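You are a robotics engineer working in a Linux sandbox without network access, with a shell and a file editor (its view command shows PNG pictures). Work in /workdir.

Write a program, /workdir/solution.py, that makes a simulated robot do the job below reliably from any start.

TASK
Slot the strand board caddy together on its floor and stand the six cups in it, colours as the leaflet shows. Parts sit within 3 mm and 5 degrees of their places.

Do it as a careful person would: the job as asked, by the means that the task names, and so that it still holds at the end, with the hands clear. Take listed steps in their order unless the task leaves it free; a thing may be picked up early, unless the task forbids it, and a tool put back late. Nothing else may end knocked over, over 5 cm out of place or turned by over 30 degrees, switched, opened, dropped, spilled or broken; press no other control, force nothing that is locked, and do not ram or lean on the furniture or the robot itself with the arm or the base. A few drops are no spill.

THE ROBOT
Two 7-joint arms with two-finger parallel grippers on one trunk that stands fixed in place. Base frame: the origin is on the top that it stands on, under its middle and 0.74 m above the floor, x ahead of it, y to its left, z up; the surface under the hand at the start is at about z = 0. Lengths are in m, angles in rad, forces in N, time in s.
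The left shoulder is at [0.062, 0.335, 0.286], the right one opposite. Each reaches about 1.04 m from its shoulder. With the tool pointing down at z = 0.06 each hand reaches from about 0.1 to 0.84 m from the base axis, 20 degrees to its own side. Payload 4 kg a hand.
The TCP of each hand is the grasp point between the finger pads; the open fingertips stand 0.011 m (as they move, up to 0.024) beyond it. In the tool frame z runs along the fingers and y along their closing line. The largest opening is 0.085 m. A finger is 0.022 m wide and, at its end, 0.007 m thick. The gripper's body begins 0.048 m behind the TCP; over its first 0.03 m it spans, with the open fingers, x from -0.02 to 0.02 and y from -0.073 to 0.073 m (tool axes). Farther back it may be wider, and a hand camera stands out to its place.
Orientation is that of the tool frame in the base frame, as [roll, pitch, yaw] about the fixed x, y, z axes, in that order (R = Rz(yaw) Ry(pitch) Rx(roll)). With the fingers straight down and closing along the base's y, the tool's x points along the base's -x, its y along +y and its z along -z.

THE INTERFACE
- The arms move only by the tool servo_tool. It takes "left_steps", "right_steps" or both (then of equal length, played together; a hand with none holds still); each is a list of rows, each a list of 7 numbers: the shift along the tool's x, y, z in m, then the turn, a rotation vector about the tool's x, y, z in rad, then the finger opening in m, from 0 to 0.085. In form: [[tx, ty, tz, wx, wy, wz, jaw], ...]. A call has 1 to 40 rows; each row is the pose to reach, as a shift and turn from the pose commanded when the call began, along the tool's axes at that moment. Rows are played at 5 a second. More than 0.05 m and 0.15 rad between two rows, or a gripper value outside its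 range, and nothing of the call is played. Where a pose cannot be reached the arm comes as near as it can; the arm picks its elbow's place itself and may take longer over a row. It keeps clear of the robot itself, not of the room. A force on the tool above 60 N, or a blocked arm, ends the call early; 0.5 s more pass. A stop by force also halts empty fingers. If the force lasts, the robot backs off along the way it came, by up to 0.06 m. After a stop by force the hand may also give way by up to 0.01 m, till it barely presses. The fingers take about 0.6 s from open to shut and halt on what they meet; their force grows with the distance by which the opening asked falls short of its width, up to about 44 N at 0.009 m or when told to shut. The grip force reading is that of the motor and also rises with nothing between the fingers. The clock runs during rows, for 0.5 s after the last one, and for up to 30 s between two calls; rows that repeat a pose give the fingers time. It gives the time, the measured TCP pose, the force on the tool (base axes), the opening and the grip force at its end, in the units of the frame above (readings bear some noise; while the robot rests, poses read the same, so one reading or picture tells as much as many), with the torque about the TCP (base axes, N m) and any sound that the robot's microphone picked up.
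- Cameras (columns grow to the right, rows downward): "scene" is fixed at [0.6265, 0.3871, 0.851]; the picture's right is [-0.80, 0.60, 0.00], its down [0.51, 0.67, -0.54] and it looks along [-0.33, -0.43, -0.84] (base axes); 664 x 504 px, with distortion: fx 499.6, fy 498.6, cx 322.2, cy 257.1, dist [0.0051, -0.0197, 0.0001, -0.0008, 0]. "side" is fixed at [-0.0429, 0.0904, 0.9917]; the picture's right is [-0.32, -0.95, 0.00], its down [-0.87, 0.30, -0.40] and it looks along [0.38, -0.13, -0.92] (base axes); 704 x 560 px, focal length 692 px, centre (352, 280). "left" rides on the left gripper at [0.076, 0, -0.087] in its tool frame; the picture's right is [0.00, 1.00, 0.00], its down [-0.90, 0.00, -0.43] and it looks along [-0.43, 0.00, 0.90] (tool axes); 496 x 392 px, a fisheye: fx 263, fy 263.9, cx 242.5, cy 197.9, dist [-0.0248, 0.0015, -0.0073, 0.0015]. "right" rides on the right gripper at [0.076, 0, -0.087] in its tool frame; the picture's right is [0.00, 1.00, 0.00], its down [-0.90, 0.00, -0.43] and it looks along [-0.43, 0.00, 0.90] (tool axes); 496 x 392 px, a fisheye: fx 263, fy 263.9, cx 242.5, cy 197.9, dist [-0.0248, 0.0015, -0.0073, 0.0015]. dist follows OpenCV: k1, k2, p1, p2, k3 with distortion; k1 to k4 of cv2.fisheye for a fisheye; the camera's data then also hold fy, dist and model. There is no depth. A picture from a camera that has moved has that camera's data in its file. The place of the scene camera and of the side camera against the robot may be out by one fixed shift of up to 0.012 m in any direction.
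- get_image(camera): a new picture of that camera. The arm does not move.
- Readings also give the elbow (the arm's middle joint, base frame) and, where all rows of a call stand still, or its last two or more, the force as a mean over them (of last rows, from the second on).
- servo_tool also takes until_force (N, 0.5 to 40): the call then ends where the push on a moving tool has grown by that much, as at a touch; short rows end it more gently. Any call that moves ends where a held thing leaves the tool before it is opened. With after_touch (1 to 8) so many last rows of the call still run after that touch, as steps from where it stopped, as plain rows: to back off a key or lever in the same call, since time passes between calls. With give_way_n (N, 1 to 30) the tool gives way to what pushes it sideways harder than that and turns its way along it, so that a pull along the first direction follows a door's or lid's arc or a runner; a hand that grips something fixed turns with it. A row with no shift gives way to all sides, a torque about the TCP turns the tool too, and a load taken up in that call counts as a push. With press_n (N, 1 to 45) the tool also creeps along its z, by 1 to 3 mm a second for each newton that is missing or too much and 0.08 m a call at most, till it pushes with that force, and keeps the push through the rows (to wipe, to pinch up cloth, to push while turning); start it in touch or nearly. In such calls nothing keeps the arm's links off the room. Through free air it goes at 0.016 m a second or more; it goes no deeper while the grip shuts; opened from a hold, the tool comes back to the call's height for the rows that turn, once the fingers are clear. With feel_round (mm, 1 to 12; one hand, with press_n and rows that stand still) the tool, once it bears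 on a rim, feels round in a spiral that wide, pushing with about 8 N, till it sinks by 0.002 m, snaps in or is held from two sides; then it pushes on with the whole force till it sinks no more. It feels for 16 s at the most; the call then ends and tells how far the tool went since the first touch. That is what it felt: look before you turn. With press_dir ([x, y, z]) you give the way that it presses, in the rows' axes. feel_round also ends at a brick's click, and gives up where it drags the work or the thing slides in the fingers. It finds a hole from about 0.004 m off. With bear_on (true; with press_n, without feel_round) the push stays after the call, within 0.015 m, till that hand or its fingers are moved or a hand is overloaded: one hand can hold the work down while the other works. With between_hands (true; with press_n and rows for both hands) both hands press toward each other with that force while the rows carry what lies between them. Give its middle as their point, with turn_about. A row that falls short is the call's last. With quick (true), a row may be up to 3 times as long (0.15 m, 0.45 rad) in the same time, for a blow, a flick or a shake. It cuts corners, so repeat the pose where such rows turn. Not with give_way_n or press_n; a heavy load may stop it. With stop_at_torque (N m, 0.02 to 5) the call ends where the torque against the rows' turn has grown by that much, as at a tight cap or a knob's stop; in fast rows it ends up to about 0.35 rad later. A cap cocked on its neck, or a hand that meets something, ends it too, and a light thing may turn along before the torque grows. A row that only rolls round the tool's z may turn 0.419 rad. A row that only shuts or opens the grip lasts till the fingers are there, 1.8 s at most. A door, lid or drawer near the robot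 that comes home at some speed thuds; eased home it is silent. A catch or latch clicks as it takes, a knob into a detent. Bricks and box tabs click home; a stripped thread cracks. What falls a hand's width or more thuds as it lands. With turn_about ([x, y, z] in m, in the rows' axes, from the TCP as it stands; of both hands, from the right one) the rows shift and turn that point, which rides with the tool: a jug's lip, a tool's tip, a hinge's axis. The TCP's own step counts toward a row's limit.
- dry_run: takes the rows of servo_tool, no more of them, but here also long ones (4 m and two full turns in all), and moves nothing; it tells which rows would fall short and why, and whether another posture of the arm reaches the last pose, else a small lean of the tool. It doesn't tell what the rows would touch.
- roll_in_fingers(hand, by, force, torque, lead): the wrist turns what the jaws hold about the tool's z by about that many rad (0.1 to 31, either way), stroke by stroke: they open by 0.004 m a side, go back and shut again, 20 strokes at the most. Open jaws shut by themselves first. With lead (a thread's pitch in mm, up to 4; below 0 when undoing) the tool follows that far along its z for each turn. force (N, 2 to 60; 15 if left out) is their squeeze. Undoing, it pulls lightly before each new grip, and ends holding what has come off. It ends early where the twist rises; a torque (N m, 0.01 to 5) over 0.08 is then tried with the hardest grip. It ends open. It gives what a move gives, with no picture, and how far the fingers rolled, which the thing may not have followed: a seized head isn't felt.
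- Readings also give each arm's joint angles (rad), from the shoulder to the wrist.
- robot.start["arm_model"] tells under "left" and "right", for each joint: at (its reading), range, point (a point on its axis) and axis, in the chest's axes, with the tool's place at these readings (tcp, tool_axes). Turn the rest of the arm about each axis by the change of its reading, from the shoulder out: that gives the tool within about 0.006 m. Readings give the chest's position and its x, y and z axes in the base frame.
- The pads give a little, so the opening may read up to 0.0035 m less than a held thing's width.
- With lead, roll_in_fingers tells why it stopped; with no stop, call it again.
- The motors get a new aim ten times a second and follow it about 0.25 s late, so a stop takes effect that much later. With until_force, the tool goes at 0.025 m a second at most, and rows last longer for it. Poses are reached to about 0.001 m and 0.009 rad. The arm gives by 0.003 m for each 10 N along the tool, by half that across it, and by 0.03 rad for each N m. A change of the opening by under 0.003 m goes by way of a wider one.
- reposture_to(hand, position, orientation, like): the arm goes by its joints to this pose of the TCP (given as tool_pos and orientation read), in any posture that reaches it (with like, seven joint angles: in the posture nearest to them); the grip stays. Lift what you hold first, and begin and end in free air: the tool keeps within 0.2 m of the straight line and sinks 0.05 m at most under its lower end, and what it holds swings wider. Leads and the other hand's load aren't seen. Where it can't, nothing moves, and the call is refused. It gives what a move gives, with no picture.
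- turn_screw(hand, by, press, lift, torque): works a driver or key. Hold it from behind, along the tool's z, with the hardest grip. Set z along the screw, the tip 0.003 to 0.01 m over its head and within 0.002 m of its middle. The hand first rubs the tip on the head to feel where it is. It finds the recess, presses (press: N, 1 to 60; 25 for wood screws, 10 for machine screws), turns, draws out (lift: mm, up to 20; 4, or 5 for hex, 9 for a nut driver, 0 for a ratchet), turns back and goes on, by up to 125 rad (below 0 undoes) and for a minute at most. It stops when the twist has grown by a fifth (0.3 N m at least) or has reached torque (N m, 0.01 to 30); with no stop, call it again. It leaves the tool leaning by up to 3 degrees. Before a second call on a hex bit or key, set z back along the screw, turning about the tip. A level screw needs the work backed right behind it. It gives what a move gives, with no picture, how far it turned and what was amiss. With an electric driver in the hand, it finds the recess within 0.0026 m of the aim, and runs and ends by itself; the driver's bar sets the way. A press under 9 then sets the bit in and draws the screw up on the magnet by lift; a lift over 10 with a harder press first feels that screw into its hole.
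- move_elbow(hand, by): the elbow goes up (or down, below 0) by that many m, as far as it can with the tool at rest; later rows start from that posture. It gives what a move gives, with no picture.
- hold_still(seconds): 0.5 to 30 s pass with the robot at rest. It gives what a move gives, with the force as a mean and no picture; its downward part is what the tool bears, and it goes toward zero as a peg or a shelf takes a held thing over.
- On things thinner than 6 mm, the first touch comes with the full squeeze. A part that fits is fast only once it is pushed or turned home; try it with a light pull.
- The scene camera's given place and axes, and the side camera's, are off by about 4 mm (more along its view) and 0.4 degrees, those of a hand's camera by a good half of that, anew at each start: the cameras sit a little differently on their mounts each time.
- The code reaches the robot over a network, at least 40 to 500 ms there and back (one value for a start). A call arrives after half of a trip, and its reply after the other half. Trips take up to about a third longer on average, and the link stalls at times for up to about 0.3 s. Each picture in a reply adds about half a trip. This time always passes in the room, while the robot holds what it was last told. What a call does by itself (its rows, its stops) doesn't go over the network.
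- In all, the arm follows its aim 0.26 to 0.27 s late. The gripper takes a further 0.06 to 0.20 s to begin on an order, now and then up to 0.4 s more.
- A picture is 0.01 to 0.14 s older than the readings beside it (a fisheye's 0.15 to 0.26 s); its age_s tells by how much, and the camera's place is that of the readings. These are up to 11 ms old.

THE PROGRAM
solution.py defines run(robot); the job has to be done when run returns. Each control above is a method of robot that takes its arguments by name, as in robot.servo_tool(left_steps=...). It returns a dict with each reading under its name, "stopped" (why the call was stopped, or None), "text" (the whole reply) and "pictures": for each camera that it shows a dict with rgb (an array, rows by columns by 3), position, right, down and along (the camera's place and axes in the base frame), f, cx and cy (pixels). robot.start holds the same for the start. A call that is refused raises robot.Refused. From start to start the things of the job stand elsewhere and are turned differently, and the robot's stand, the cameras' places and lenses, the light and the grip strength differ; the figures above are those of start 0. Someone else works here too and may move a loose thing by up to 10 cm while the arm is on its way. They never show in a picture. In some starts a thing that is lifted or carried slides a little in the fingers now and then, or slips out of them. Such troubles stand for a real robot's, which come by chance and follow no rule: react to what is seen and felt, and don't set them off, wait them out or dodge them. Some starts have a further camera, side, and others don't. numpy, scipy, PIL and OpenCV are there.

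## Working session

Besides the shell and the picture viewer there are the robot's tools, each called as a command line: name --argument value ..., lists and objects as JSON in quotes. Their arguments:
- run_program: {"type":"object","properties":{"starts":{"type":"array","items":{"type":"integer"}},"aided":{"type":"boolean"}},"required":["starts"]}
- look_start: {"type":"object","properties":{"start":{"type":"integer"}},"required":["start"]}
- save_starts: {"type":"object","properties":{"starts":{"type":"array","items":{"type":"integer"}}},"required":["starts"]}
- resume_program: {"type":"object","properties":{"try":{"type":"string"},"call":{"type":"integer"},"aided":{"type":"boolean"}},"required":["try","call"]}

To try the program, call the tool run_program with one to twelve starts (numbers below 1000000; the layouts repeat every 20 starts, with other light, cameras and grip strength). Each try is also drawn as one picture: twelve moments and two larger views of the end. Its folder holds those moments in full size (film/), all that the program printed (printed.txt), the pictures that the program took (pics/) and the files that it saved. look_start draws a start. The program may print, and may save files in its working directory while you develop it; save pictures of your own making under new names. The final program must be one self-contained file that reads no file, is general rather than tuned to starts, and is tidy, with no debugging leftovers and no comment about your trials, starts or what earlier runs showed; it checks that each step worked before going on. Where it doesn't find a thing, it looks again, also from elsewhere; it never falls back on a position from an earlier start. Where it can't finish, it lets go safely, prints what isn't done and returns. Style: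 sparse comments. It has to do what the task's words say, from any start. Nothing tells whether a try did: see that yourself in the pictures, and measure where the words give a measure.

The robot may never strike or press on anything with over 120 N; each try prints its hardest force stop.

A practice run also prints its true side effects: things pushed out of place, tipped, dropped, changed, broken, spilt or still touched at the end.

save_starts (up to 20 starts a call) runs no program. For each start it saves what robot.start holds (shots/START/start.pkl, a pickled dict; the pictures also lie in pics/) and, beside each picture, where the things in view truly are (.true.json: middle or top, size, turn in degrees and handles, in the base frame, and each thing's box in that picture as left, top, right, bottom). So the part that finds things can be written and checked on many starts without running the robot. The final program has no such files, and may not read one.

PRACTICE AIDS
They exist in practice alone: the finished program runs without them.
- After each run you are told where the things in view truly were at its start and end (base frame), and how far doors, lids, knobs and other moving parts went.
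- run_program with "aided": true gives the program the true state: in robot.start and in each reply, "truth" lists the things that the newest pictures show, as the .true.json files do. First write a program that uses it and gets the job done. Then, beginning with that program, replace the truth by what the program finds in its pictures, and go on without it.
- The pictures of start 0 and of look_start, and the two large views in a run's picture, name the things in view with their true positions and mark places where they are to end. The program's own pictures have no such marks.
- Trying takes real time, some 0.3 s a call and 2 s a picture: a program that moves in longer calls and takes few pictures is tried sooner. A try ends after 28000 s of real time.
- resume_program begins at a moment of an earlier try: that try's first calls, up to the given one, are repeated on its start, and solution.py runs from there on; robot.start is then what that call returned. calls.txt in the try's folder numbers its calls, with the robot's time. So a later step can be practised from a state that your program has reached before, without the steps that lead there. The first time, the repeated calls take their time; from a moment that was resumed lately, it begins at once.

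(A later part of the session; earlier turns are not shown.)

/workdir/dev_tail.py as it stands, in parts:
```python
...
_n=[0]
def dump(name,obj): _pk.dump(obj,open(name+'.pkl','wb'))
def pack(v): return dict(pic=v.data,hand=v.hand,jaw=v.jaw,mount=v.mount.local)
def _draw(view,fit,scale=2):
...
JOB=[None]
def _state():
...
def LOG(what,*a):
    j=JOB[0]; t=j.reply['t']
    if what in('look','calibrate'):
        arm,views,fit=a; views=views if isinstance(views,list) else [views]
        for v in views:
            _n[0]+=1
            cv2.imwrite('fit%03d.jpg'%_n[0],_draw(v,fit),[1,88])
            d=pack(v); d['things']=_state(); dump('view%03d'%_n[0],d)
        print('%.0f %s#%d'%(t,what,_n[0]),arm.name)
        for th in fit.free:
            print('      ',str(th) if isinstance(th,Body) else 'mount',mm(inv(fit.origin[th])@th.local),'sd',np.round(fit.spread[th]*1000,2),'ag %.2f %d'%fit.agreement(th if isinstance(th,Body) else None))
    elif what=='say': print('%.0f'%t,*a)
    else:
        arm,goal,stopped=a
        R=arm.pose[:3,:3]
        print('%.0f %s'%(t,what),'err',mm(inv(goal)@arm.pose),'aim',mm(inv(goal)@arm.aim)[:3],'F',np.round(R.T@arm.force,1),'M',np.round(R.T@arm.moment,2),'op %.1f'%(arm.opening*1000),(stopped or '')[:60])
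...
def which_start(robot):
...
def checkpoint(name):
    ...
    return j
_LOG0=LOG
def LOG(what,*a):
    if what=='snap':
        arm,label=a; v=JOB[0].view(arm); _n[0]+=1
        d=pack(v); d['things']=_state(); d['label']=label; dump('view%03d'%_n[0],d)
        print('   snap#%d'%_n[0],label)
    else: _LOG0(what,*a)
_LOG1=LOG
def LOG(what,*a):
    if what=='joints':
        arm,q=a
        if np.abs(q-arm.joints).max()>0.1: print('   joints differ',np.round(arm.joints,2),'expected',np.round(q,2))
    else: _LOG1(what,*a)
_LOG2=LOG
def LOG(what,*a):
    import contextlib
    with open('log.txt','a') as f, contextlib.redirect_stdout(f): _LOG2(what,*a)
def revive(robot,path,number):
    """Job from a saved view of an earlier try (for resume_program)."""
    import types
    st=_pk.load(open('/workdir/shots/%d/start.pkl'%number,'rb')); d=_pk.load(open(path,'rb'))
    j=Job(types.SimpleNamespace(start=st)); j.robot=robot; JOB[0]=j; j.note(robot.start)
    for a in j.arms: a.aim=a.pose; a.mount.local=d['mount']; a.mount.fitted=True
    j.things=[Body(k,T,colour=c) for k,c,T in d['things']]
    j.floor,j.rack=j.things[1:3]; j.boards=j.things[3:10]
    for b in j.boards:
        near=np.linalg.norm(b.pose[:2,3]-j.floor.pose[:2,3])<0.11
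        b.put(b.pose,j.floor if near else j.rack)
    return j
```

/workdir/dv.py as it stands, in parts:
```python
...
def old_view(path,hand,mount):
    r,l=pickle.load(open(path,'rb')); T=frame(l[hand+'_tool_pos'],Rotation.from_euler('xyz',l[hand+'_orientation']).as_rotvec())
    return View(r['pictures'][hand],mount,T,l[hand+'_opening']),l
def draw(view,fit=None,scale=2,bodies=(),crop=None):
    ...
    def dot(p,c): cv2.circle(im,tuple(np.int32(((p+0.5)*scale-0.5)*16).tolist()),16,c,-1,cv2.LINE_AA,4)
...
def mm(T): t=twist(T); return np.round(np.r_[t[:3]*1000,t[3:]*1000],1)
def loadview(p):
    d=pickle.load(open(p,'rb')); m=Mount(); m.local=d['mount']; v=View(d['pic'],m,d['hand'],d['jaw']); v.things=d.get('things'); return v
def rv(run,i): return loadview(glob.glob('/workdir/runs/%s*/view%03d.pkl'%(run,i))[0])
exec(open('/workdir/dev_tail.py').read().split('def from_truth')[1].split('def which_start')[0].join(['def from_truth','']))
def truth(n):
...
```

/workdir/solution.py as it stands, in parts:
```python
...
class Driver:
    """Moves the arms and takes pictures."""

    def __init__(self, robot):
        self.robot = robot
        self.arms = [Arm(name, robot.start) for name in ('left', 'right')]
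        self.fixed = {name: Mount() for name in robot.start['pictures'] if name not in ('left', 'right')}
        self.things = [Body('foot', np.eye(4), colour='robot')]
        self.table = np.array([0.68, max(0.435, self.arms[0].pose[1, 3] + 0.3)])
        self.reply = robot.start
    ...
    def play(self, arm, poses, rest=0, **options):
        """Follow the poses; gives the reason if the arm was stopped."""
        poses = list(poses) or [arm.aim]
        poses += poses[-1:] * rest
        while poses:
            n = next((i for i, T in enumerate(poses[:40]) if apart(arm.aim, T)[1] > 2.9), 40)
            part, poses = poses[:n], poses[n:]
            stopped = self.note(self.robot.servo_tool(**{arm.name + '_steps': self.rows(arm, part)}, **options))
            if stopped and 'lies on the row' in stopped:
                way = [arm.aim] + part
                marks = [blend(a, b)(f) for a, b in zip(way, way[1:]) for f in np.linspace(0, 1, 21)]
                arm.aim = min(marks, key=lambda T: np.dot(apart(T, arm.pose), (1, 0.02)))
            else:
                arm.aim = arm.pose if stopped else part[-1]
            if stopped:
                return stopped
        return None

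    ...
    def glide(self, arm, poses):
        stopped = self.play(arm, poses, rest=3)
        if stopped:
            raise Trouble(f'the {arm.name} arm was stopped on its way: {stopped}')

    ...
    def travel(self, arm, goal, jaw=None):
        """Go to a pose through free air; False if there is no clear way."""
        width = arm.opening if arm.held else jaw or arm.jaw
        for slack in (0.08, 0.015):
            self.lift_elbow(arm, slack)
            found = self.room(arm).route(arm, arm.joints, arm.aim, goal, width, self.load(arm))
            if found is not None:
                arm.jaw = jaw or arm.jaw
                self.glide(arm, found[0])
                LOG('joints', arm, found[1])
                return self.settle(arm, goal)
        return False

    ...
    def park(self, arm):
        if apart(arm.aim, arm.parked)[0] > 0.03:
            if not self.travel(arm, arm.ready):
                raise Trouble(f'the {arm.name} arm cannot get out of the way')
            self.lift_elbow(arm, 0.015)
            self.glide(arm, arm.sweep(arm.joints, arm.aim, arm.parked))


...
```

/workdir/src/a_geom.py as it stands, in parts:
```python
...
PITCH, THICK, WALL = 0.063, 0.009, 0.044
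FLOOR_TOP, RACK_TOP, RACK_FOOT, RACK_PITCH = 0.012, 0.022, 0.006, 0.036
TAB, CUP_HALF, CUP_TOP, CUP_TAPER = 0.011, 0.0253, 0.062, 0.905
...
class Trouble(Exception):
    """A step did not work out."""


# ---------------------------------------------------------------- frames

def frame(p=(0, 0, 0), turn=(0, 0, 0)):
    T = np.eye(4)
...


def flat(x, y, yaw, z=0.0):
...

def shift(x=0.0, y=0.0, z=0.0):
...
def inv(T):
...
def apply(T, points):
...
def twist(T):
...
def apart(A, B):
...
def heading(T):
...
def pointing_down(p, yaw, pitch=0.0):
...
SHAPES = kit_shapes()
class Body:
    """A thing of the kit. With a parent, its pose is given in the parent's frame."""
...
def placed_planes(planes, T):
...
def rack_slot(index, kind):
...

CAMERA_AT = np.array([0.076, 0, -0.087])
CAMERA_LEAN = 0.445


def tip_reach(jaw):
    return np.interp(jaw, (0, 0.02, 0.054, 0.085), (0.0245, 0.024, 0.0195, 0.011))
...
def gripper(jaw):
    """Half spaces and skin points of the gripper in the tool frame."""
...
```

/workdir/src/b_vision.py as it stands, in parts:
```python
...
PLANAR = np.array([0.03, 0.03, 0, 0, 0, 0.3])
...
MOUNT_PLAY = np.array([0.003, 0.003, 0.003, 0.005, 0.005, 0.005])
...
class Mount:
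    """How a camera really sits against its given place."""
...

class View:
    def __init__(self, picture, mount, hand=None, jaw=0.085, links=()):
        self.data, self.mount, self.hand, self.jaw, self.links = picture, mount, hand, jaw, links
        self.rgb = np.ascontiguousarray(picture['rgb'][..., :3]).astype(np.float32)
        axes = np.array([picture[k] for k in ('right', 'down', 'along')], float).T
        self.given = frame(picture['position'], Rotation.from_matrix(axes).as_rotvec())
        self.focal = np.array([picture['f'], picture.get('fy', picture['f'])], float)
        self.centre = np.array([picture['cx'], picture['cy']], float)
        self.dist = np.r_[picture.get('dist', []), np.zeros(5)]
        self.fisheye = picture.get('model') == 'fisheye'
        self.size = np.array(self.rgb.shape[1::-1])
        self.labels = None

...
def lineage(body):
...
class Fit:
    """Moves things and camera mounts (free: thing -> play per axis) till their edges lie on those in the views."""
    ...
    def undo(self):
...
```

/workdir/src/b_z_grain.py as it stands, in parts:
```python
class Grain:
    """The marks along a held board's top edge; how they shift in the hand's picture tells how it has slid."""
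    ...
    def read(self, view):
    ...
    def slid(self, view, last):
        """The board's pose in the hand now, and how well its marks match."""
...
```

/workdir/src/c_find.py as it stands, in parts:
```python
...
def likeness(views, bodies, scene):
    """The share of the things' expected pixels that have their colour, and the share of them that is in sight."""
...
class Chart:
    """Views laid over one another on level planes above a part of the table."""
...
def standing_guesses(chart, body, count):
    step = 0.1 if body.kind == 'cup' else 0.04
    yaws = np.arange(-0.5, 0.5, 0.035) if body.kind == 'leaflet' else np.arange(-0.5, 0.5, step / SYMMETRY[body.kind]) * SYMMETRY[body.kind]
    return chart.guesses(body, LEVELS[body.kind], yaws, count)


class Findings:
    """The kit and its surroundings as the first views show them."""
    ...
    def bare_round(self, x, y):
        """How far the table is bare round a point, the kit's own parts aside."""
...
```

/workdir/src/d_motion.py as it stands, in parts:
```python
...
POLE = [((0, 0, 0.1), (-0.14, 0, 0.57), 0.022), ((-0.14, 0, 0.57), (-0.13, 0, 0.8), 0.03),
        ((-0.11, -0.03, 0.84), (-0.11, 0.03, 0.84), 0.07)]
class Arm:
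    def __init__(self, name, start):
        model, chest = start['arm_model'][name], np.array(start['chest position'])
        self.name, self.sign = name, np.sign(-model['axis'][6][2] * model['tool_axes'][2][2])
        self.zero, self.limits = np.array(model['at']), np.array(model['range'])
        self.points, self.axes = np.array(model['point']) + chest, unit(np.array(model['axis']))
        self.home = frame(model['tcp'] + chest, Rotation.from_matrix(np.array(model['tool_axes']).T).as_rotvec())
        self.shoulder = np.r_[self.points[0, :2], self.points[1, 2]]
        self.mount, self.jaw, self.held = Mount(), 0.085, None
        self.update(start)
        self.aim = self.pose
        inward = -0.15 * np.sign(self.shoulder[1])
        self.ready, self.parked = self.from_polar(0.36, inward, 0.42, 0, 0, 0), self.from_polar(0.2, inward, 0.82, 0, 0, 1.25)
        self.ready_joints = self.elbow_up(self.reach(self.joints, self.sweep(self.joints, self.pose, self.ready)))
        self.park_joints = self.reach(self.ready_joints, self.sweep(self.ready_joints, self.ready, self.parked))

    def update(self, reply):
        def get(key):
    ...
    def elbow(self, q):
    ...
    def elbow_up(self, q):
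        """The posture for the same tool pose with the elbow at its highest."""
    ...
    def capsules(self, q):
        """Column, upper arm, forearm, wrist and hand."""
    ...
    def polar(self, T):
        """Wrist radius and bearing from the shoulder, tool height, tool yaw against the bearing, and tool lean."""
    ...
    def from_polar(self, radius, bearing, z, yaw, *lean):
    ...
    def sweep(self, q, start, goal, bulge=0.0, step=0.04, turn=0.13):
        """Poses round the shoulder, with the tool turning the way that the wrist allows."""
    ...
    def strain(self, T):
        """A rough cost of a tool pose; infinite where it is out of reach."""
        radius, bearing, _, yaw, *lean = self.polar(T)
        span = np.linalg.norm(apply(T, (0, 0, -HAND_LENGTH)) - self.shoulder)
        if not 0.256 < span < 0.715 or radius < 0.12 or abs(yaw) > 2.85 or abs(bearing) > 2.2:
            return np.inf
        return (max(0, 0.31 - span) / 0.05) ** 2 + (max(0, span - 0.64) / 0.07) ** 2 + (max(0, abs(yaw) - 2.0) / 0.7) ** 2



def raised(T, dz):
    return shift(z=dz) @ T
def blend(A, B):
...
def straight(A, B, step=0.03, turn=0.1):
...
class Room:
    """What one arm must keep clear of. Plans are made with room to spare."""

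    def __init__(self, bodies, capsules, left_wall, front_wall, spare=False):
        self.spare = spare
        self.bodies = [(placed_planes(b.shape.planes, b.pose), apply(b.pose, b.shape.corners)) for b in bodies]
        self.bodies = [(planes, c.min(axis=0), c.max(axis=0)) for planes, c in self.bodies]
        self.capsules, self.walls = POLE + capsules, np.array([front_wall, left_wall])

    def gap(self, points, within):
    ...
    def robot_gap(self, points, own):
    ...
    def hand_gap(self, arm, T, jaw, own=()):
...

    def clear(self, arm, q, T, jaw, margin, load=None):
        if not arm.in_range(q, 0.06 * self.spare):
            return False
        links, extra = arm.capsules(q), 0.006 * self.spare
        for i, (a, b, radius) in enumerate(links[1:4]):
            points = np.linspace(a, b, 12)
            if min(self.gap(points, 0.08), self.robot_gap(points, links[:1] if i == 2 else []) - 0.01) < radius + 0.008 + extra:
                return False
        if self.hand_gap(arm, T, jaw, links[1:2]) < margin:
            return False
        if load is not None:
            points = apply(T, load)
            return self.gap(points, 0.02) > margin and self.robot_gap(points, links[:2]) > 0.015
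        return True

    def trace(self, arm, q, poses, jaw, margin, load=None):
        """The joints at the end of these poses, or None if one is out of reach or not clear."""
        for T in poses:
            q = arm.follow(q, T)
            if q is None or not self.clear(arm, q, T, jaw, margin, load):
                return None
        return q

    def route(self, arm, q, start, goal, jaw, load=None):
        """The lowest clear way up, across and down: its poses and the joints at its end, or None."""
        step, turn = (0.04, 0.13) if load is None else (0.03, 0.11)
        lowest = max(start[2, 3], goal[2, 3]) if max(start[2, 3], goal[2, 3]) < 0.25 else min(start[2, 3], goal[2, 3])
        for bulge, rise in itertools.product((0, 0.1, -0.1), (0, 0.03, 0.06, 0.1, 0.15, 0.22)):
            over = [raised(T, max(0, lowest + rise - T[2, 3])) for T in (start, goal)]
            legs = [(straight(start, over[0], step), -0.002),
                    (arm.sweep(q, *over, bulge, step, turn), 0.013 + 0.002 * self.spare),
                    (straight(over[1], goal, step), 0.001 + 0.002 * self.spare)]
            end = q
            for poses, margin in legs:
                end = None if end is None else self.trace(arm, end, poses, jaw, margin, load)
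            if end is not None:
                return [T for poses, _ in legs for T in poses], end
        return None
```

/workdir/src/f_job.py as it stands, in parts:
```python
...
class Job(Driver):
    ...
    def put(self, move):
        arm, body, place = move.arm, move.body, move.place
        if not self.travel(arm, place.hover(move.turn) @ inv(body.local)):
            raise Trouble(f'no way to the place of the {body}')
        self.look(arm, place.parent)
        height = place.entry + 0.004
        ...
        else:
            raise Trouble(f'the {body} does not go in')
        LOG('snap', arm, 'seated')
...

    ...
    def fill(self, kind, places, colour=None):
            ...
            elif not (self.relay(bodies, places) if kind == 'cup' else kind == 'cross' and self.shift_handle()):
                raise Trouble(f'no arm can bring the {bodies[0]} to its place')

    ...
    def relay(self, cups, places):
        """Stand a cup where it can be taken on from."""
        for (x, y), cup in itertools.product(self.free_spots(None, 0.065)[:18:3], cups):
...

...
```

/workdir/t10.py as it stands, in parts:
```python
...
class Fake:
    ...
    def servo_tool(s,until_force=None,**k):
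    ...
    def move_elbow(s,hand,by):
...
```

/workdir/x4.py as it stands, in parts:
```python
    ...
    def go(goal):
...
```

```bash
cd /workdir; sed -i 's/np.arange(-0.5, 0.5, 0.035) if body.kind/np.arange(-0.28, 0.29, 0.035) if body.kind/' src/c_find.py
python3 - <<'EOF'
s=open('src/a_geom.py').read()
s=s.replace('''    """A step did not work out."""
''','''    """A step did not work out."""


class Lost(Trouble):
    """What a hand held has left it."""
''')
open('src/a_geom.py','w').write(s)
s=open('src/d_motion.py').read()
s=s.replace("self.mount, self.jaw, self.held = Mount(), 0.085, None","self.mount, self.jaw, self.held, self.grain, self.width = Mount(), 0.085, None, None, 0.0")
s=s.replace("max(0, abs(yaw) - 2.0) / 0.7) ** 2\n\n\n\n","max(0, abs(yaw) - 2.0) / 0.7) ** 2\n\n\n")
open('src/d_motion.py','w').write(s)
EOF
cat > src/e_driver.py <<'EOF'


class Driver:
    """Moves the arms and takes pictures."""

    def __init__(self, robot):
        self.robot = robot
        self.arms = [Arm(name, robot.start) for name in ('left', 'right')]
        self.fixed = {name: Mount() for name in robot.start['pictures'] if name not in ('left', 'right')}
        self.things = [Body('foot', np.eye(4), colour='robot')]
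        self.walls = np.array([0.68, max(0.435, self.arms[0].pose[1, 3] + 0.3)])
        self.reply, self.active = robot.start, None

    def other(self, arm):
        return self.arms[1 - self.arms.index(arm)]

    def note(self, reply):
        self.reply = reply
        for arm in self.arms:
            arm.update(reply)
        return reply['stopped']

    def room(self, arm, without=(), planning=False):
        other = self.other(arm)
        bodies = [b for b in self.things if b not in without and b is not arm.held]
        return Room(bodies, other.capsules(other.park_joints if planning else other.joints), self.walls, planning)

    def play(self, arm, poses, rest=0, **options):
        """Follow the poses; gives the reason if the arm was stopped."""
        poses, stopped = list(poses) or [arm.aim], None
        poses += poses[-1:] * rest
        while poses and not stopped:
            n = next((i for i, T in enumerate(poses[:40]) if apart(arm.aim, T)[1] > 2.9), 40)
            part, poses = poses[:n], poses[n:]
            rows = [[*map(float, twist(inv(arm.aim) @ T)), float(arm.jaw)] for T in part]
            stopped = self.note(self.robot.servo_tool(**{arm.name + '_steps': rows}, **options))
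            if stopped and 'lies on the row' in stopped:
                way = [arm.aim] + part
                marks = [blend(a, b)(f) for a, b in zip(way, way[1:]) for f in np.linspace(0, 1, 11)]
                arm.aim = min(marks, key=lambda T: np.dot(apart(T, arm.pose), (1, 0.02)))
            else:
                arm.aim = arm.pose if stopped else part[-1]
            LOG('stopped', arm, stopped, options)
            if arm.held and arm.opening < 0.5 * arm.width:
                raise Lost(f'the {arm.held} slipped out of the {arm.name} hand')
        return stopped

    @staticmethod
    def trim(arm, share=1.0):
        """In free air, take up what the commanded pose has drifted from the measured one."""
        arm.aim = blend(arm.aim, arm.pose)(share)

    def settle(self, arm, goal, slack=0.004):
        for _ in range(4):
            if np.all(np.less(apart(arm.pose, goal), (slack, 6 * slack))):
                self.trim(arm, 0.7)
                return True
            before = arm.pose
            if self.play(arm, [arm.aim], rest=3):
                return False
            if np.all(np.less(apart(arm.pose, before), (0.0004, 0.002))):
                if apart(arm.pose, goal)[0] > 0.03:
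                    break
                self.trim(arm)
                if self.play(arm, straight(arm.aim, goal), rest=2):
                    return False
        self.trim(arm)
        return np.all(np.less(apart(arm.pose, goal), (2 * slack, 12 * slack)))

    def glide(self, arm, poses):
        stopped = self.play(arm, poses, rest=3)
        if stopped:
            raise Trouble(f'the {arm.name} arm was stopped on its way: {stopped}')

    def rise(self, arm, height):
        """Straight up, slowly at first."""
        start = arm.aim
        clear = raised(start, min(height, 0.03))
        self.play(arm, straight(start, clear, 0.008) + straight(clear, raised(start, height)), rest=2)

    def lift_elbow(self, arm, slack):
        way = arm.elbow(arm.elbow_up(arm.joints)) - arm.elbow(arm.joints)
        if np.linalg.norm(way) > slack:
            self.note(self.robot.move_elbow(hand=arm.name, by=float(way[2] + 0.02)))
            self.trim(arm)

    def travel(self, arm, goal, jaw=None):
        """Go to a pose through free air; False if there is no clear way."""
        width = arm.opening if arm.held else jaw or arm.jaw
        load = None if arm.held is None else apply(arm.held.local, arm.held.shape.skin)
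        for slack in (0.08, 0.015, 0.015):
            self.lift_elbow(arm, slack)
            found = self.room(arm).route(arm, arm.joints, arm.aim, goal, width, load)
            if found is not None:
                arm.jaw = jaw or arm.jaw
                self.glide(arm, found[0])
                LOG('joints', arm, found[1])
                return self.settle(arm, goal)
        return False

    def set_jaw(self, arm, jaw):
        arm.jaw = jaw
        self.play(arm, [arm.aim], rest=3)

    def as_view(self, name, picture):
        links = POLE + [link for arm in self.arms for link in arm.capsules(arm.joints)[:3 if arm.name == name else 5]]
        arm = next((arm for arm in self.arms if arm.name == name), None)
        return View(picture, arm.mount, arm.pose, arm.opening, links) if arm else View(picture, self.fixed[name], links=links)

    def view(self, name):
        return self.as_view(name, self.robot.get_image(camera=name)['pictures'][name])

    def unpark(self, arm):
        if apart(arm.aim, arm.parked)[0] < 0.03:
            self.glide(arm, arm.sweep(arm.joints, arm.aim, arm.ready))

    def park(self, arm):
        if apart(arm.aim, arm.parked)[0] > 0.03:
            if not self.travel(arm, arm.ready):
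                raise Trouble(f'the {arm.name} arm cannot get out of the way')
            self.lift_elbow(arm, 0.015)
            self.glide(arm, arm.sweep(arm.joints, arm.aim, arm.parked))
EOF
python3 - <<'EOF'
s=open('/workdir/src/d_motion.py').read()
s=s.replace("def __init__(self, bodies, capsules, left_wall, front_wall, spare=False):","def __init__(self, bodies, capsules, walls, spare=False):")
s=s.replace("self.capsules, self.walls = POLE + capsules, np.array([front_wall, left_wall])","self.capsules, self.walls = POLE + capsules, walls")
s=s.replace("""    def clear(self, arm, q, T, jaw, margin, load=None):""","""    def clear(self, arm, q, T, jaw, margin, load=None, sag=0.0):""")
s=s.replace("""            points = apply(T, load)
            return self.gap(points, 0.02) > margin and""","""            points = apply(T, load)
            points = np.vstack([points, points - (0, 0, sag)]) if sag else points
            return self.gap(points, 0.02) > margin and""")
s=s.replace("def trace(self, arm, q, poses, jaw, margin, load=None):","def trace(self, arm, q, poses, jaw, margin, load=None, sag=0.0):")
s=s.replace("not self.clear(arm, q, T, jaw, margin, load):","not self.clear(arm, q, T, jaw, margin, load, sag):")
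s=s.replace("""            legs = [(straight(start, over[0], step), -0.002),
                    (arm.sweep(q, *over, bulge, step, turn), 0.013 + 0.002 * self.spare),
                    (straight(over[1], goal, step), 0.001 + 0.002 * self.spare)]
            end = q
            for poses, margin in legs:
                end = None if end is None else self.trace(arm, end, poses, jaw, margin, load)
            if end is not None:
                return [T for poses, _ in legs for T in poses], end
""","""            legs = [(straight(start, over[0], step), -0.002, 0),
                    (arm.sweep(q, *over, bulge, step, turn), 0.013 + 0.002 * self.spare, 0.012),
                    (straight(over[1], goal, step), 0.001 + 0.002 * self.spare, 0)]
            end = q
            for poses, margin, sag in legs:
                end = None if end is None else self.trace(arm, end, poses, jaw, margin, load, sag)
            if end is not None:
                return [T for leg in legs for T in leg[0]], end
""")
open('/workdir/src/d_motion.py','w').write(s)
EOF
cat > src/f_watch.py <<'EOF'


# ---------------------------------------------------------------- keeping track

IN_FINGERS = np.array([0.003, 0.0005, 0.006, 0.005, 0.06, 0.005])
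ROUGH = (0.012, 0.006, 0.003, 0.0012, 0.0008)
FINE = (0.004, 0.002, 0.0012, 0.0008)


class Watcher(Driver):
    """Finds the things and follows where they go."""

    def family(self, root):
        return [b for b in self.things if root in lineage(b)]

    def roots(self):
        return [b for b in self.things if b.parent is None and b.kind not in ('foot', 'leaflet')]

    def over(self, arm, point, z, yaw):
        way = point[:2] - arm.shoulder[:2]
        return arm.from_polar(np.clip(np.linalg.norm(way), 0.24, 0.64), np.arctan2(way[1], way[0]), z, yaw, 0, 0)

    def survey(self):
        views = [self.as_view(name, picture) for name, picture in self.robot.start['pictures'].items()]
        for arm in self.arms:
            self.glide(arm, straight(arm.aim, raised(arm.aim, max(0.0, 0.38 - arm.aim[2, 3]))))
        for radius, bearing, yaw in ((0.27, -0.35, 1.9), (0.3, -0.6, -1.0), (0.4, 0.0, -1.9)):
            for arm in sorted(self.arms, key=lambda a: -abs(a.pose[1, 3])):
                side = np.sign(arm.shoulder[1])
                for goal in (arm.from_polar(radius, bearing * side, 0.42, yaw * side, 0, 0), arm.ready):
                    if self.travel(arm, goal):
                        views.append(self.view(arm.name))
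            views += [self.view(name) for name in self.fixed]
            found = Findings(views)
            LOG('survey', views, found)
            if not found.missing:
                break
        else:
            raise Trouble('not found: ' + ', '.join(found.missing))
        self.found, self.floor, self.rack, self.walls = found, found.floor, found.rack, found.table
        self.things += [found.floor, found.rack] + found.boards + found.cups + found.leaflets

    def calibrate(self, arm):
        """See the floor from four sides to learn how the hand's camera sits."""
        for _ in range(3):
            views = []
            for yaw, z, back in ((1.9, 0.13, 0.0), (0.6, 0.2, 0.09), (-0.6, 0.13, 0.0), (-1.9, 0.2, 0.09)):
                goal = self.over(arm, self.floor.pose[:3, 3], z, yaw)
                if any(self.travel(arm, goal @ shift(x), 0.085) for x in (back, 0)):
                    views.append(self.view(arm.name))
            fit = Fit(views, [self.floor], self.things, {self.floor: PLANAR, arm.mount: MOUNT_PLAY}, ROUGH)
            LOG('calibrate', arm, views, fit)
            if len(views) > 1 and min(fit.agreement(view=view)[0] for view in views) > 0.7:
                arm.mount.fitted = True
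                return
            fit.undo()
            self.search(arm, self.floor)
        raise Trouble(f'the {arm.name} camera does not agree with itself on the floor')

    def take_arm(self, arm):
        self.park(self.other(arm))
        self.unpark(arm)
        self.active = arm
        if not arm.mount.fitted:
            self.calibrate(arm)

    def refind(self, views, root):
        """Look for a thing round where it was."""
        was, family = root.local, self.family(root)
        chart = Chart(views, was[:2, 3] - 0.32, was[:2, 3] + 0.32)
        twins = [b for b in self.things if b is not root and (b.kind, b.colour) == (root.kind, root.colour)]
        best, best_score = None, 0
        for _, T in standing_guesses(chart, root, 3):
            for turn in {'cup': (0, 0.5, -0.5), 'floor': (0,), 'rack': np.arange(4) * np.pi / 2}[root.kind]:
                root.local = T @ flat(0, 0, turn)
                agreement, count = Fit(views, family, self.things, {root: PLANAR}, ROUGH).agreement()
                share, sight = likeness(views, family, self.things)
                free = all(apart(root.pose, b.pose)[0] > 0.04 for b in twins) and apart(root.pose, was)[0] < 0.2
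                if free and share > 0.7 and sight > 0.3 and agreement > 0.5 and share + agreement > best_score:
                    best, best_score = root.local, share + agreement
        root.local = was if best is None else best
        LOG('say', 'refind', str(root), mm(inv(was) @ root.local), best_score)
        return best is not None

    def search(self, arm, root):
        """Look for a thing from higher up and from other sides."""
        for z, yaw in ((0.3, 0.0), (0.34, 1.7), (0.34, -1.7)):
            if self.travel(arm, self.over(arm, root.pose[:3, 3], z, yaw)):
                view = self.view(arm.name)
                LOG('keep', view, 'search')
                if self.refind([view], root):
                    return
        raise Trouble(f'the {root} is not to be seen')

    def watch(self, view):
        """Follow things that are no longer where they stood; gives those that cannot be found in this view."""
        gone = []
        for root in self.roots():
            share, sight = likeness([view], self.family(root), self.things)
            if sight > 0.5 and share < 0.5 + 0.1 * (root.kind != 'cup'):
                LOG('say', 'amiss', str(root), share, sight)
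                if not self.refind([view], root):
                    gone.append(root)
        return gone

    def follow_held(self, arm, view):
        body = arm.held
        was = body.local
        if body.kind == 'cup':
            pads = Body('cup', np.eye(4), arm)
            body.parent = pads
            fit = Fit([view], [body], self.things, {pads: IN_FINGERS}, ROUGH[1:])
            match = fit.agreement()[0]
            body.parent, body.local = arm, pads.local @ was if match > 0.6 else was
        else:
            pose, match = arm.grain.slid(view, was)
            body.local = pose if match > 0.25 else was
        LOG('held', body, was, match)

    def look(self, arm, root, reaches=FINE, touching=False):
        """Measure a thing, and what the hand holds, anew; False if the thing is far from where it was."""
        view, was = self.view(arm.name), root.pose
        if arm.held:
            self.follow_held(arm, view)
        family = self.family(root)
        fit = Fit([view], family, self.things, {root: PLANAR}, reaches)
        LOG('look', arm, view, fit)
        agreement, count = fit.agreement()
        if touching:
            if agreement < 0.7:
                fit.undo()
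            return True
        if agreement < 0.6 or count < 15 or likeness([view], family, self.things)[0] < 0.65:
            fit.undo()
            if not self.refind([view], root):
                self.rise(arm, 0.05)
                self.search(arm, root)
                return False
        gone = self.watch(view)
        if gone:
            self.rise(arm, 0.05)
            for thing in gone:
                self.search(arm, thing)
        return not gone and apart(was, root.pose)[0] < 0.012
EOF
git init -q 2>/dev/null; git add src dev_tail.py dv.py >/dev/null 2>&1; git commit -qm wip >/dev/null 2>&1; git log --oneline 2>&1 | head -2
```

```text
bash: line 396: git: command not found
```

```bash
cd /workdir; mkdir -p bak; cp src/f_job.py bak/f_job_009.py; rm src/f_job.py
python3 - <<'EOF'
s=open('/workdir/src/b_vision.py').read()
s=s.replace("""class View:
    def __init__""","""def camera_pose(picture):
    axes = np.array([picture[k] for k in ('right', 'down', 'along')], float).T
    return frame(picture['position'], Rotation.from_matrix(axes).as_rotvec())


class View:
    def __init__""")
s=s.replace("""        axes = np.array([picture[k] for k in ('right', 'down', 'along')], float).T
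        self.given = frame(picture['position'], Rotation.from_matrix(axes).as_rotvec())
""","""        self.given = camera_pose(picture)
""")
open('/workdir/src/b_vision.py','w').write(s)
s=open('/workdir/src/d_motion.py').read()
s=s.replace("        self.aim = self.pose\n        inward","        self.aim, self.camera = self.pose, inv(self.pose) @ camera_pose(start['pictures'][name])\n        inward")
open('/workdir/src/d_motion.py','w').write(s)
s=open('/workdir/src/e_driver.py').read()
s=s.replace("""        arm = next((arm for arm in self.arms if arm.name == name), None)
        return View(picture, arm.mount, arm.pose, arm.opening, links) if arm else View(picture, self.fixed[name], links=links)
""","""        if name in self.fixed:
            return View(picture, self.fixed[name], links=links)
        arm = next(arm for arm in self.arms if arm.name == name)
        arm.pose = camera_pose(picture) @ inv(arm.camera)
        return View(picture, arm.mount, arm.pose, arm.opening, links)
""")
open('/workdir/src/e_driver.py','w').write(s)
s=open('/workdir/src/a_geom.py').read()
s=s.replace("CAMERA_AT = np.array([0.076, 0, -0.087])\nCAMERA_LEAN = 0.445\n\n\n","")
open('/workdir/src/a_geom.py','w').write(s)
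EOF
cat > src/g_plan.py <<'EOF'


# ---------------------------------------------------------------- grips and places

LIFT = 0.075


class Grip:
    """A tool pose in a thing's frame, with the opening to come with and the width between the pads."""

    def __init__(self, pad, inset, jaw, width, cost, drop=0.0):
        self.pose = pad @ shift(z=inset - tip_reach(width))
        self.jaw, self.width, self.cost, self.drop = jaw, width, cost, drop


def board_grips(kind):
    top, depths = {'side': (WALL, (0.035, 0.028)), 'cross': (WALL, (0.024,)), 'handle': (0.12, (0.036, 0.024))}[kind]
    for depth, flip, lean in itertools.product(depths, (0, np.pi), (0, 0.17, -0.17, 0.35, -0.35, 0.52, -0.52)):
        height = top - depth + 0.012 * np.cos(lean) + 0.011 * abs(np.sin(lean))
        yield Grip(pointing_down((0, 0, height), flip, lean), 0.012, 0.022, THICK, 6 * lean ** 2 + 60 * (depths[0] - depth))


def cup_grips():
    slope = CUP_HALF * (1 - CUP_TAPER) / CUP_TOP
    for drop, quarter, lean in itertools.product((0.007, 0), range(4), (0, 0.2, -0.2, 0.45, -0.45, 0.7, -0.7)):
        turn, cost = flat(0, 0, quarter * np.pi / 2), 10 * lean ** 2 + (drop == 0)
        height = CUP_TOP - 0.0142 - drop + 0.007 * np.cos(lean) + 0.011 * abs(np.sin(lean))
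        yield Grip(turn @ pointing_down((0, 0, height), 0, lean), 0.007, 0.066, 2 * CUP_HALF, cost, drop)
        wall = turn @ frame((0, CUP_HALF - 0.001 - slope * drop, height), (-slope, 0, 0))
        for flip in (0, np.pi):
            yield Grip(wall @ pointing_down((0, 0, 0), flip, lean), 0.007, 0.014, 0.0028, 0.7 + cost, drop)


def grips_for(kind):
    """Those grips in which the hand's body and camera keep off the thing."""
    def gap(grip):
        planes = placed_planes(gripper(grip.width)[0][:5], grip.pose)
        return (np.einsum('skc,nc->nsk', planes[..., :3], SHAPES[kind].skin) + planes[..., 3]).max(axis=2).min()
    return [grip for grip in (cup_grips() if kind == 'cup' else board_grips(kind)) if gap(grip) > 0.012]


GRIPS = {kind: grips_for(kind) for kind in ('side', 'cross', 'handle', 'cup')}


class Place:
    """Where a thing is to go, in its parent's frame. At entry above that it may first touch; at rim it must fit."""

    def __init__(self, parent, local, entry=0.0, rim=None, aside=0.0):
        self.parent, self.local, self.entry, self.aside = parent, local, entry, aside
        self.rim = entry if rim is None else rim

    def pose(self, turn):
        return (np.eye(4) if self.parent is None else self.parent.pose) @ self.local @ flat(0, 0, turn)

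    def hover(self, turn):
        return self.pose(0) @ shift(0, self.aside, self.entry + 0.03) @ flat(0, 0, turn)


class Move:
    def __init__(self, arm, body, grip, place, turn):
        self.arm, self.body, self.grip, self.place, self.turn = arm, body, grip, place, turn
        self.drop = grip.drop if place.entry else 0.0

    def poses(self):
        """Above the thing, on it, above its place and in its place."""
        grip = self.grip.pose
        pick, put = self.body.pose @ grip, self.place.pose(self.turn) @ grip
        return raised(pick, LIFT), pick, self.place.hover(self.turn) @ grip, raised(put, self.drop)


class Planner(Watcher):
    """Chooses arm, grip and way."""

    def lift_off(self, move, room, pick):
        """The way up with the thing in hand; a loose one may be drawn away from what overhangs it."""
        load = apply(move.body.pose, move.body.shape.skin[::2]) + (0, 0, 0.01)
        slants = [(0, 0)] + [(0.012, 0), (-0.012, 0), (0, 0.012), (0, -0.012)] * (move.body.parent is None)

        def gap(slant):
            return min(0.005, *(room.gap(load + (*slant, z), 0.01) for z in (0.003, 0.03, 0.06)))
        bend = shift(*max(slants, key=gap), 0.015) @ pick
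        clear = raised(bend, 0.015)
        return straight(pick, bend, 0.006) + straight(bend, clear, 0.01) + straight(clear, raised(bend, LIFT - 0.015))

    def feasible(self, move, rooms):
        arm, jaw = move.arm, move.grip.jaw
        room, free = rooms
        above, pick, hover, put = move.poses()
        if min(free.hand_gap(arm, T, jaw) for T in (pick, put)) < 0.003:
            return False
        start = (arm.elbow_up(arm.joints), arm.aim) if arm is self.active else (arm.ready_joints, arm.ready)
        way = room.route(arm, *start, above, jaw)
        if way is None or free.trace(arm, way[1], straight(above, pick), jaw, 0.002) is None:
            return False
        lifted = self.lift_off(move, free, pick)[-1]
        q = free.trace(arm, way[1], [lifted], jaw, 0.002)
        load = apply(inv(move.grip.pose), move.body.shape.skin)
        way = None if q is None else free.route(arm, arm.elbow_up(q), lifted, hover, jaw, load)
        return way is not None and free.trace(arm, way[1], straight(hover, put), jaw, 0.002) is not None

    def plan(self, bodies, places, arms):
        """The easiest move of one of these things to one of these places, or None."""
        options, rooms = [], {}
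        for arm, body in itertools.product(arms, bodies):
            rooms[arm, body] = self.room(arm, [], True), self.room(arm, [body], True)
            turns = np.arange(0, 6, np.pi / 2 if body.kind == 'cup' else np.pi)
            for grip, place, turn in itertools.product(GRIPS[body.kind], places, turns):
                move = Move(arm, body, grip, place, turn)
                poses = move.poses()
                cost = grip.cost + 0.5 * (arm is not self.active)
                for T in poses:
                    cost += arm.strain(T) / 2 if np.isfinite(cost) else 0
                if np.isfinite(cost):
                    options.append((cost + 0.05 * abs(arm.polar(poses[1])[3] - arm.polar(poses[3])[3]), move))
        options.sort(key=lambda option: option[0])
        return next((m for _, m in options if self.feasible(m, rooms[m.arm, m.body])), None)

    def free_spots(self, size):
        """Bare places on the table, those first that both arms reach best."""
        room = Room(self.things, [], self.walls)
        ring = [(r * np.cos(a), r * np.sin(a), 0.012) for r in (0.02, size / 2, size) for a in np.arange(0, 6.2, 0.3)]
        spots = []
        for x, y in itertools.product(np.arange(0.09, 0.66, 0.03), np.arange(-0.51, 0.6, 0.03)):
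            points = apply(shift(x, y), ring)
            if self.found.bare_round(x, y) > size and room.gap(points, 0.02) > 0.008 and room.robot_gap(points, []) > 0.03:
                spots.append((max(abs(np.hypot(*(arm.shoulder[:2] - (x, y))) - 0.42) for arm in self.arms), x, y))
        return [spot[1:] for spot in sorted(spots)]
EOF
cat > src/h_job.py <<'EOF'


# ---------------------------------------------------------------- the job

class Joint:
    """Where a board's joints may really be (x, y, yaw) against where they seem to be."""

    def __init__(self):
        self.chance = np.random.default_rng(1)
        self.spots = self.chance.standard_t(3, (2000, 3)) * (0.0005, 0.0004, 0.003)
        self.weights = np.ones(len(self.spots))

    def enters(self, offset, blur):
        x, y, yaw = np.abs(self.spots - offset).T
        return np.prod(0.5 + 0.5 * np.tanh(np.array([0.0007 - x, 0.0006 - y - PITCH * yaw]) / blur), axis=0)

    def likeliest(self):
        trials = np.vstack([np.zeros(3), self.spots[self.chance.choice(len(self.spots), 200, p=self.weights / self.weights.sum())]])
        return max(trials, key=lambda offset: self.weights @ self.enters(offset, 0.0006))

    def blocked(self, offset):
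        self.weights *= 1 - 0.85 * self.enters(offset, 0.0003)


def steps(start, goal, step):
    n = int(np.ceil(apart(start, goal)[0] / step))
    return [blend(start, goal)(f) for f in np.linspace(0, 1, n + 1)[1:]]


class Job(Planner):
    def pick(self, move):
        """Take the thing; False if it is not as the plan expects."""
        arm, body, grip = move.arm, move.body, move.grip
        root = body.parent or body
        if not self.travel(arm, move.poses()[0], grip.jaw) or not self.look(arm, root, ROUGH):
            return False
        near = raised(move.poses()[1], 0.04)
        if self.play(arm, straight(arm.aim, near, 0.015), rest=3) or not self.look(arm, root):
            self.rise(arm, 0.04)
            return False
        self.trim(arm, 0.7)
        pick = move.poses()[1]
        bend = raised(pick, 0.036)
        self.play(arm, steps(arm.aim, bend, 0.004) + steps(bend, pick, 0.004), rest=1, until_force=7)
        LOG('down', arm, pick, None)
        if arm.pose[2, 3] < pick[2, 3] + 0.004:
            self.set_jaw(arm, 0.0)
        LOG('shut', arm, pick, None)
        if not max(grip.width - 0.004, 0.6 * grip.width) < arm.opening < grip.width + 0.003:
            self.set_jaw(arm, grip.jaw)
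            self.rise(arm, LIFT)
            return False
        way = self.lift_off(move, self.room(arm, [body]), arm.aim)
        self.hold(arm, body, grip)
        self.play(arm, way, rest=2)
        LOG('lifted', arm, raised(pick, LIFT), None)
        return True

    def hold(self, arm, body, grip):
        view = None if body.kind == 'cup' else self.view(arm.name)
        off = twist(inv(arm.pose) @ body.pose @ grip.pose) * (1, 0, 1, 0, 1, 0)
        body.parent, body.local = arm, frame(off[:3], off[3:]) @ inv(grip.pose)
        arm.held, arm.width = body, grip.width
        if view:
            fit = Fit([view], [body], self.things, {body: (0.001, 0.0004, 0, 0, 0, 0.003)}, FINE)
            LOG('look', arm, view, fit)
            if fit.agreement()[0] < 0.7:
                fit.undo()
            arm.grain = Grain(view, body)

    def height(self, move):
        return move.body.pose[2, 3] - move.place.pose(0)[2, 3]

    def goal(self, move, height, offset=(0, 0, 0)):
        return move.place.pose(move.turn) @ flat(*offset, height) @ inv(move.body.local)

    def enter(self, move):
        """Dab at the joints, never hard enough to turn the board in the fingers, till they take it."""
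        arm, body, place = move.arm, move.body, move.place
        joint, height = Joint(), place.entry + 0.004
        for attempt in range(1, 31):
            offset, held = joint.likeliest(), body.local
            self.play(arm, steps(arm.aim, self.goal(move, height, offset), 0.004), rest=2, until_force=7)
            self.trim(arm, 0.5)
            start = self.goal(move, self.height(move), offset)
            stopped = self.play(arm, [start] + steps(start, self.goal(move, place.rim - 0.005, offset), 0.0012), rest=1, until_force=3.5)
            touch, tool = twist(inv(place.pose(move.turn)) @ body.pose)[[0, 1, 5]], arm.pose
            LOG('say', '   peck', np.round(offset * 1000, 1), 'at', np.round(touch * 1000, 1), 'h %.1f' % (1000 * self.height(move)), bool(stopped), np.round(arm.force, 1))
            if self.height(move) > place.rim - 0.003:
                self.play(arm, steps(arm.aim, raised(arm.aim, 0.003), 0.003), rest=2)
            self.look(arm, place.parent, touching=True)
            height = self.height(move) - (arm.pose[2, 3] - tool[2, 3])
            if height < place.rim - 0.003 and apart(held, body.local)[1] < 0.025:
                return True
            joint.blocked(touch)
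            height = max(height, place.rim) + 0.003
            if attempt % 5 == 0:
                self.play(arm, steps(arm.aim, raised(arm.aim, place.entry + 0.006 - self.height(move)), 0.004), rest=2)
                height = place.entry + 0.004
                if not self.look(arm, place.parent):
                    break
        return False

    def push_home(self, move):
        arm = move.arm
        for force in (6, 10, 14):
            self.play(arm, steps(arm.aim, raised(arm.aim, -self.height(move) - 0.004), 0.002), rest=1, until_force=force)
            LOG('say', '   home h %.1f' % (1000 * self.height(move)), np.round(arm.force, 1), np.round(arm.moment, 2))
            if self.height(move) > 0.002:
                self.look(arm, move.place.parent, touching=True)
            if self.height(move) <= 0.002:
                return True
            self.trim(arm)
            self.play(arm, [arm.aim @ frame((x, y, -0.001)) for x, y in ((0.001, 0), (0, 0.001), (-0.001, 0), (0, -0.001), (0, 0))], rest=1)
        return False

    def lower_cup(self, move):
        arm, place = move.arm, move.place
        for x, y in ((0, 0), (0, 0), (0.003, 0), (-0.003, 0), (0, 0.003), (0, -0.003)):
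            top = self.goal(move, place.entry + 0.004, (x, y, 0))
            bottom = self.goal(move, -0.003, (x, y, 0))
            bottom[2, 3] = max(bottom[2, 3], move.poses()[3][2, 3] - 0.002)
            self.play(arm, steps(arm.aim, top, 0.004) + steps(top, bottom, 0.003), rest=1, until_force=5)
            LOG('say', '   cup h %.1f' % (1000 * self.height(move)), np.round(arm.force, 1))
            if self.height(move) < 0.022:
                return True
            self.play(arm, steps(arm.aim, raised(arm.aim, 0.015), 0.005), rest=2)
            self.look(arm, place.parent, touching=True)
        return False

    def let_go(self, move):
        arm, body, place = move.arm, move.body, move.place
        body.parent, body.local, arm.held = place.parent, place.local @ flat(0, 0, move.turn), None
        self.set_jaw(arm, move.grip.jaw)
        self.rise(arm, 0.06)

    def put(self, move):
        arm, body, place = move.arm, move.body, move.place
        for _ in range(3):
            if not self.travel(arm, place.hover(move.turn) @ inv(body.local)):
                raise Trouble(f'there is no way to the place of the {body}')
            if place.parent is None or self.look(arm, place.parent, ROUGH):
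                break
        if not (self.lower_cup(move) if body.kind == 'cup' else self.enter(move) and self.push_home(move)):
            raise Trouble(f'the {body} does not go in')
        self.let_go(move)
        self.look(arm, place.parent or body)

    def transfer(self, bodies, places):
        """Bring one of the things to one of the places; gives the move, or None if none is possible."""
        for _ in range(6):
            move = self.plan(bodies, places, self.arms)
            if move is not None and (move.arm is not self.active or not move.arm.mount.fitted):
                self.take_arm(move.arm)
                move = self.plan(bodies, places, [move.arm])
                if move is None:
                    continue
            if move is None:
                return None
            LOG('say', '==', move.arm.name, str(move.body), mm(move.grip.pose), 'to', mm(move.place.local)[:2], round(move.turn, 1))
            if self.pick(move):
                self.put(move)
                return move
        raise Trouble(f'the {bodies[0]} cannot be grasped')

    def fill(self, kind, places, colour='wood'):
        places = list(places)
        while places:
            bodies = [b for b in self.things if (b.kind, b.colour) == (kind, colour) and b.parent is not self.floor]
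            move = self.transfer(bodies, places)
            if move is not None:
                places.remove(move.place)
            elif not (self.relay(bodies, places) if kind == 'cup' else kind == 'cross' and self.shift_handle()):
                raise Trouble(f'no arm can bring the {bodies[0]} to its place')

    def shift_handle(self):
        """The tall handle board keeps the hand off its neighbours in the rack."""
        handle = self.found.boards[-1]
        slots = [Place(self.rack, rack_slot(i, 'handle'), RACK_TOP - RACK_FOOT) for i in (0, 3)]
        return handle.local[1, 3] > 0.1 and any(self.transfer([handle], [slot]) for slot in slots)

    def relay(self, cups, places):
        """Stand a cup where it can be taken on from."""
        for (x, y), cup in itertools.product(self.free_spots(0.065)[:18:3], cups):
            was, cup.local = cup.local, flat(x, y, heading(self.floor.pose))
            spot, onward = Place(None, cup.local), self.plan([cup], places, self.arms)
            cup.local = was
            if onward and self.transfer([cup], [spot]):
                return True
        return False

    def assemble(self):
        floor = self.floor
        self.fill('side', [Place(floor, shift(0, y, 0), TAB) for y in (-PITCH, PITCH)])
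        self.fill('cross', [Place(floor, flat(x * PITCH, 0, np.pi / 2), WALL, WALL / 2) for x in (-1.5, -0.5, 0.5, 1.5)])
        self.fill('handle', [Place(floor, np.eye(4), WALL, WALL / 2)])
        for column, row in itertools.product((1, 0, 2), (0, 1)):
            side = 1 - 2 * row
            place = Place(floor, shift((column - 1) * PITCH, side * PITCH / 2, 0), WALL, aside=side * 0.008)
            self.fill('cup', [place], self.found.pattern[3 * row + column])
EOF
cat > x3.py <<'EOF'

def run(robot):
    import traceback
    job=Job(robot); JOB[0]=job
    try:
        job.survey(); job.assemble(); print('DONE')
    except Trouble as e:
        print('TROUBLE',e); LOG('say','TROUBLE',e,job.reply['stopped'])
        checkpoint('t%s'%which_start(robot))
        for n in list(job.fixed)+[a.name for a in job.arms if a is job.active]: LOG('keep',job.view(n),'end')
        if isinstance(e,Lost):
            arm=job.active; arm.held=None; job.set_jaw(arm,0.085); job.rise(arm,0.12)
            LOG('keep',job.view(arm.name),'lost')
            for z,yaw in ((0.3,1.7),(0.3,0),(0.3,-1.7)):
                if job.travel(arm,job.over(arm,arm.pose[:3,3],z,yaw)): LOG('keep',job.view(arm.name),'lost')
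    except Exception:
        print(traceback.format_exc()[-900:])
EOF
python3 - <<'EOF'
s=open('/workdir/dev_tail.py').read()
s=s.replace("def pack(v): return dict(pic=v.data,hand=v.hand,jaw=v.jaw,mount=v.mount.local)","def pack(v): return dict(pic=v.data,hand=v.hand,jaw=v.jaw,mount=v.mount.local,tint=v.mount.tint,links=v.links)")
a=s.index("_LOG0=LOG"); b=s.index("def revive")
s=s[:a]+'''_LOG0=LOG
def _LOG1(what,*a):
    if what=='keep':
        v,label=a; _n[0]+=1
        d=pack(v); d['things']=_state(); d['label']=label; dump('view%03d'%_n[0],d); cv2.imwrite('fit%03d.jpg'%_n[0],_draw(v,None),[1,88])
        print('   keep#%d'%_n[0],label)
    elif what=='joints':
        arm,q=a
        if np.abs(q-arm.joints).max()>0.15: print('   joints differ',np.round(arm.joints,2),'expected',np.round(q,2))
    elif what=='survey':
        views,f=a; dump('survey',[pack(v) for v in views]); print('survey',len(views),f.missing,f.pattern,f.table.round(2),len(f.leaflets))
    elif what=='stopped':
        arm,s,o=a
        if s and not ('until_force' in o and 'changed' in s): print('%.0f STOP'%JOB[0].reply['t'],s[:260],'op %.1f'%(arm.opening*1000),mm(arm.pose)[:3])
    elif what=='held':
        b,was,m=a; d=mm(b.local@inv(was))[[0,2,4]]
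        if np.abs(d*[1,1,0.1]).max()>0.8 or m<0.4: print('   SLID',d,'match %.2f'%m)
    else: _LOG0(what,*a)
def LOG(what,*a):
    import contextlib
    with open('log.txt','a') as f, contextlib.redirect_stdout(f): _LOG1(what,*a)
'''+s[b:]
s=s.replace("""        print('%.0f %s#%d'%(t,what,_n[0]),arm.name)
""","""        print('%.0f %s#%d'%(t,what,_n[0]),end='')
""").replace("print('      ',str(th) if","print('',str(th) if")
open('/workdir/dev_tail.py','w').write(s)
s=open('/workdir/dv.py').read()
s=s.replace("v=View(d['pic'],m,d['hand'],d['jaw']); v.things","m.tint=d.get('tint'); v=View(d['pic'],m,d['hand'],d['jaw'],d.get('links',())); v.things")
open('/workdir/dv.py','w').write(s)
EOF
cat t10.py | head -60; ./build.sh dev_tail.py x3.py; python3 -c "
import time; t=time.time(); import solution as s; print({k:len(v) for k,v in s.GRIPS.items()},time.time()-t)"
```

```text
# kinematic stand-in: checks the planning on all layouts
import sys,time,glob
exec(''.join(open(f).read() for f in sorted(glob.glob('/workdir/src/*.py')))+open('dev_tail.py').read())
def LOG(what,*a):
    if what=='say' and a[0]=='==': g=JOB[0].lastmove.grip; print(' %s%s%s%s(%.0f)'%(a[1][0].upper(),a[2].split()[0][:2],'p' if g.width<0.003 else '',('/%.1f'%np.arccos(-g.pose[2,2])).replace('/0.0',''),time.time()-T0[0]),end='',flush=True); T0[0]=time.time()
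T0=[0]
class Fake:
    def __init__(s,start):
        s.start=start; s.state=dict(start); s.arms={n:Arm(n,start) for n in('left','right')}
    def servo_tool(s,until_force=None,**k):
        (key,rows),=k.items(); a=s.arms[key[:-6]]; base=a.aim; assert len(rows)<=40
        last=np.eye(4)
        for r in rows:
            D=frame(r[:3],r[3:6]); d=apart(last,D); assert d[0]<0.05 and d[1]<0.15,d; last=D
            a.aim=base@D; q=a.follow(a.joints,a.aim)
            if q is None: print('     unreachable',mm(a.aim)[:3])
            else: a.joints=q
        return s.report(a,rows[-1][6])
    def move_elbow(s,hand,by):
        a=s.arms[hand]; a.joints=a.elbow_up(a.joints); print('^',end=''); return s.report(a,s.state[hand+'_opening'])
    def report(s,a,jaw):
        n=a.name; s.state.update({n+'_tool_pos':a.aim[:3,3],n+'_orientation':Rotation.from_matrix(a.aim[:3,:3]).as_euler('xyz'),n+'_joint angles':a.joints,n+'_opening':jaw,'stopped':None})
        return dict(s.state)
_p=Job.plan
def plan(s,*a):
    s.lastmove=_p(s,*a); return s.lastmove
Job.plan=plan
Job.look=lambda *a,**k:None
Job.view=lambda *a:None
Fit=lambda *a,**k:None
for s in map(int,sys.argv[1:]):
    print('\nstart',s,end=':'); T0[0]=time.time()
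    r=Fake(_pk.load(open(f'shots/{s}/start.pkl','rb')))
    job=Job(r); JOB[0]=job; job.active=None
    job.survey(); from_truth(job,s); job.pattern=[['blue','yellow','red'],['red','yellow','blue']]
    try: job.assemble()
    except Trouble as e: print('  TROUBLE',e,job.active.name,np.round(job.active.joints,2),np.round(job.active.polar(job.active.aim),2),'goal',np.round(job.active.polar(job.lastmove.poses()[0]),2) if job.lastmove else None,np.round(job.active.polar(job.lastmove.poses()[2]),2) if job.lastmove else None)
{'side': 28, 'cross': 14, 'handle': 28, 'cup': 168} 1.2908940315246582
```

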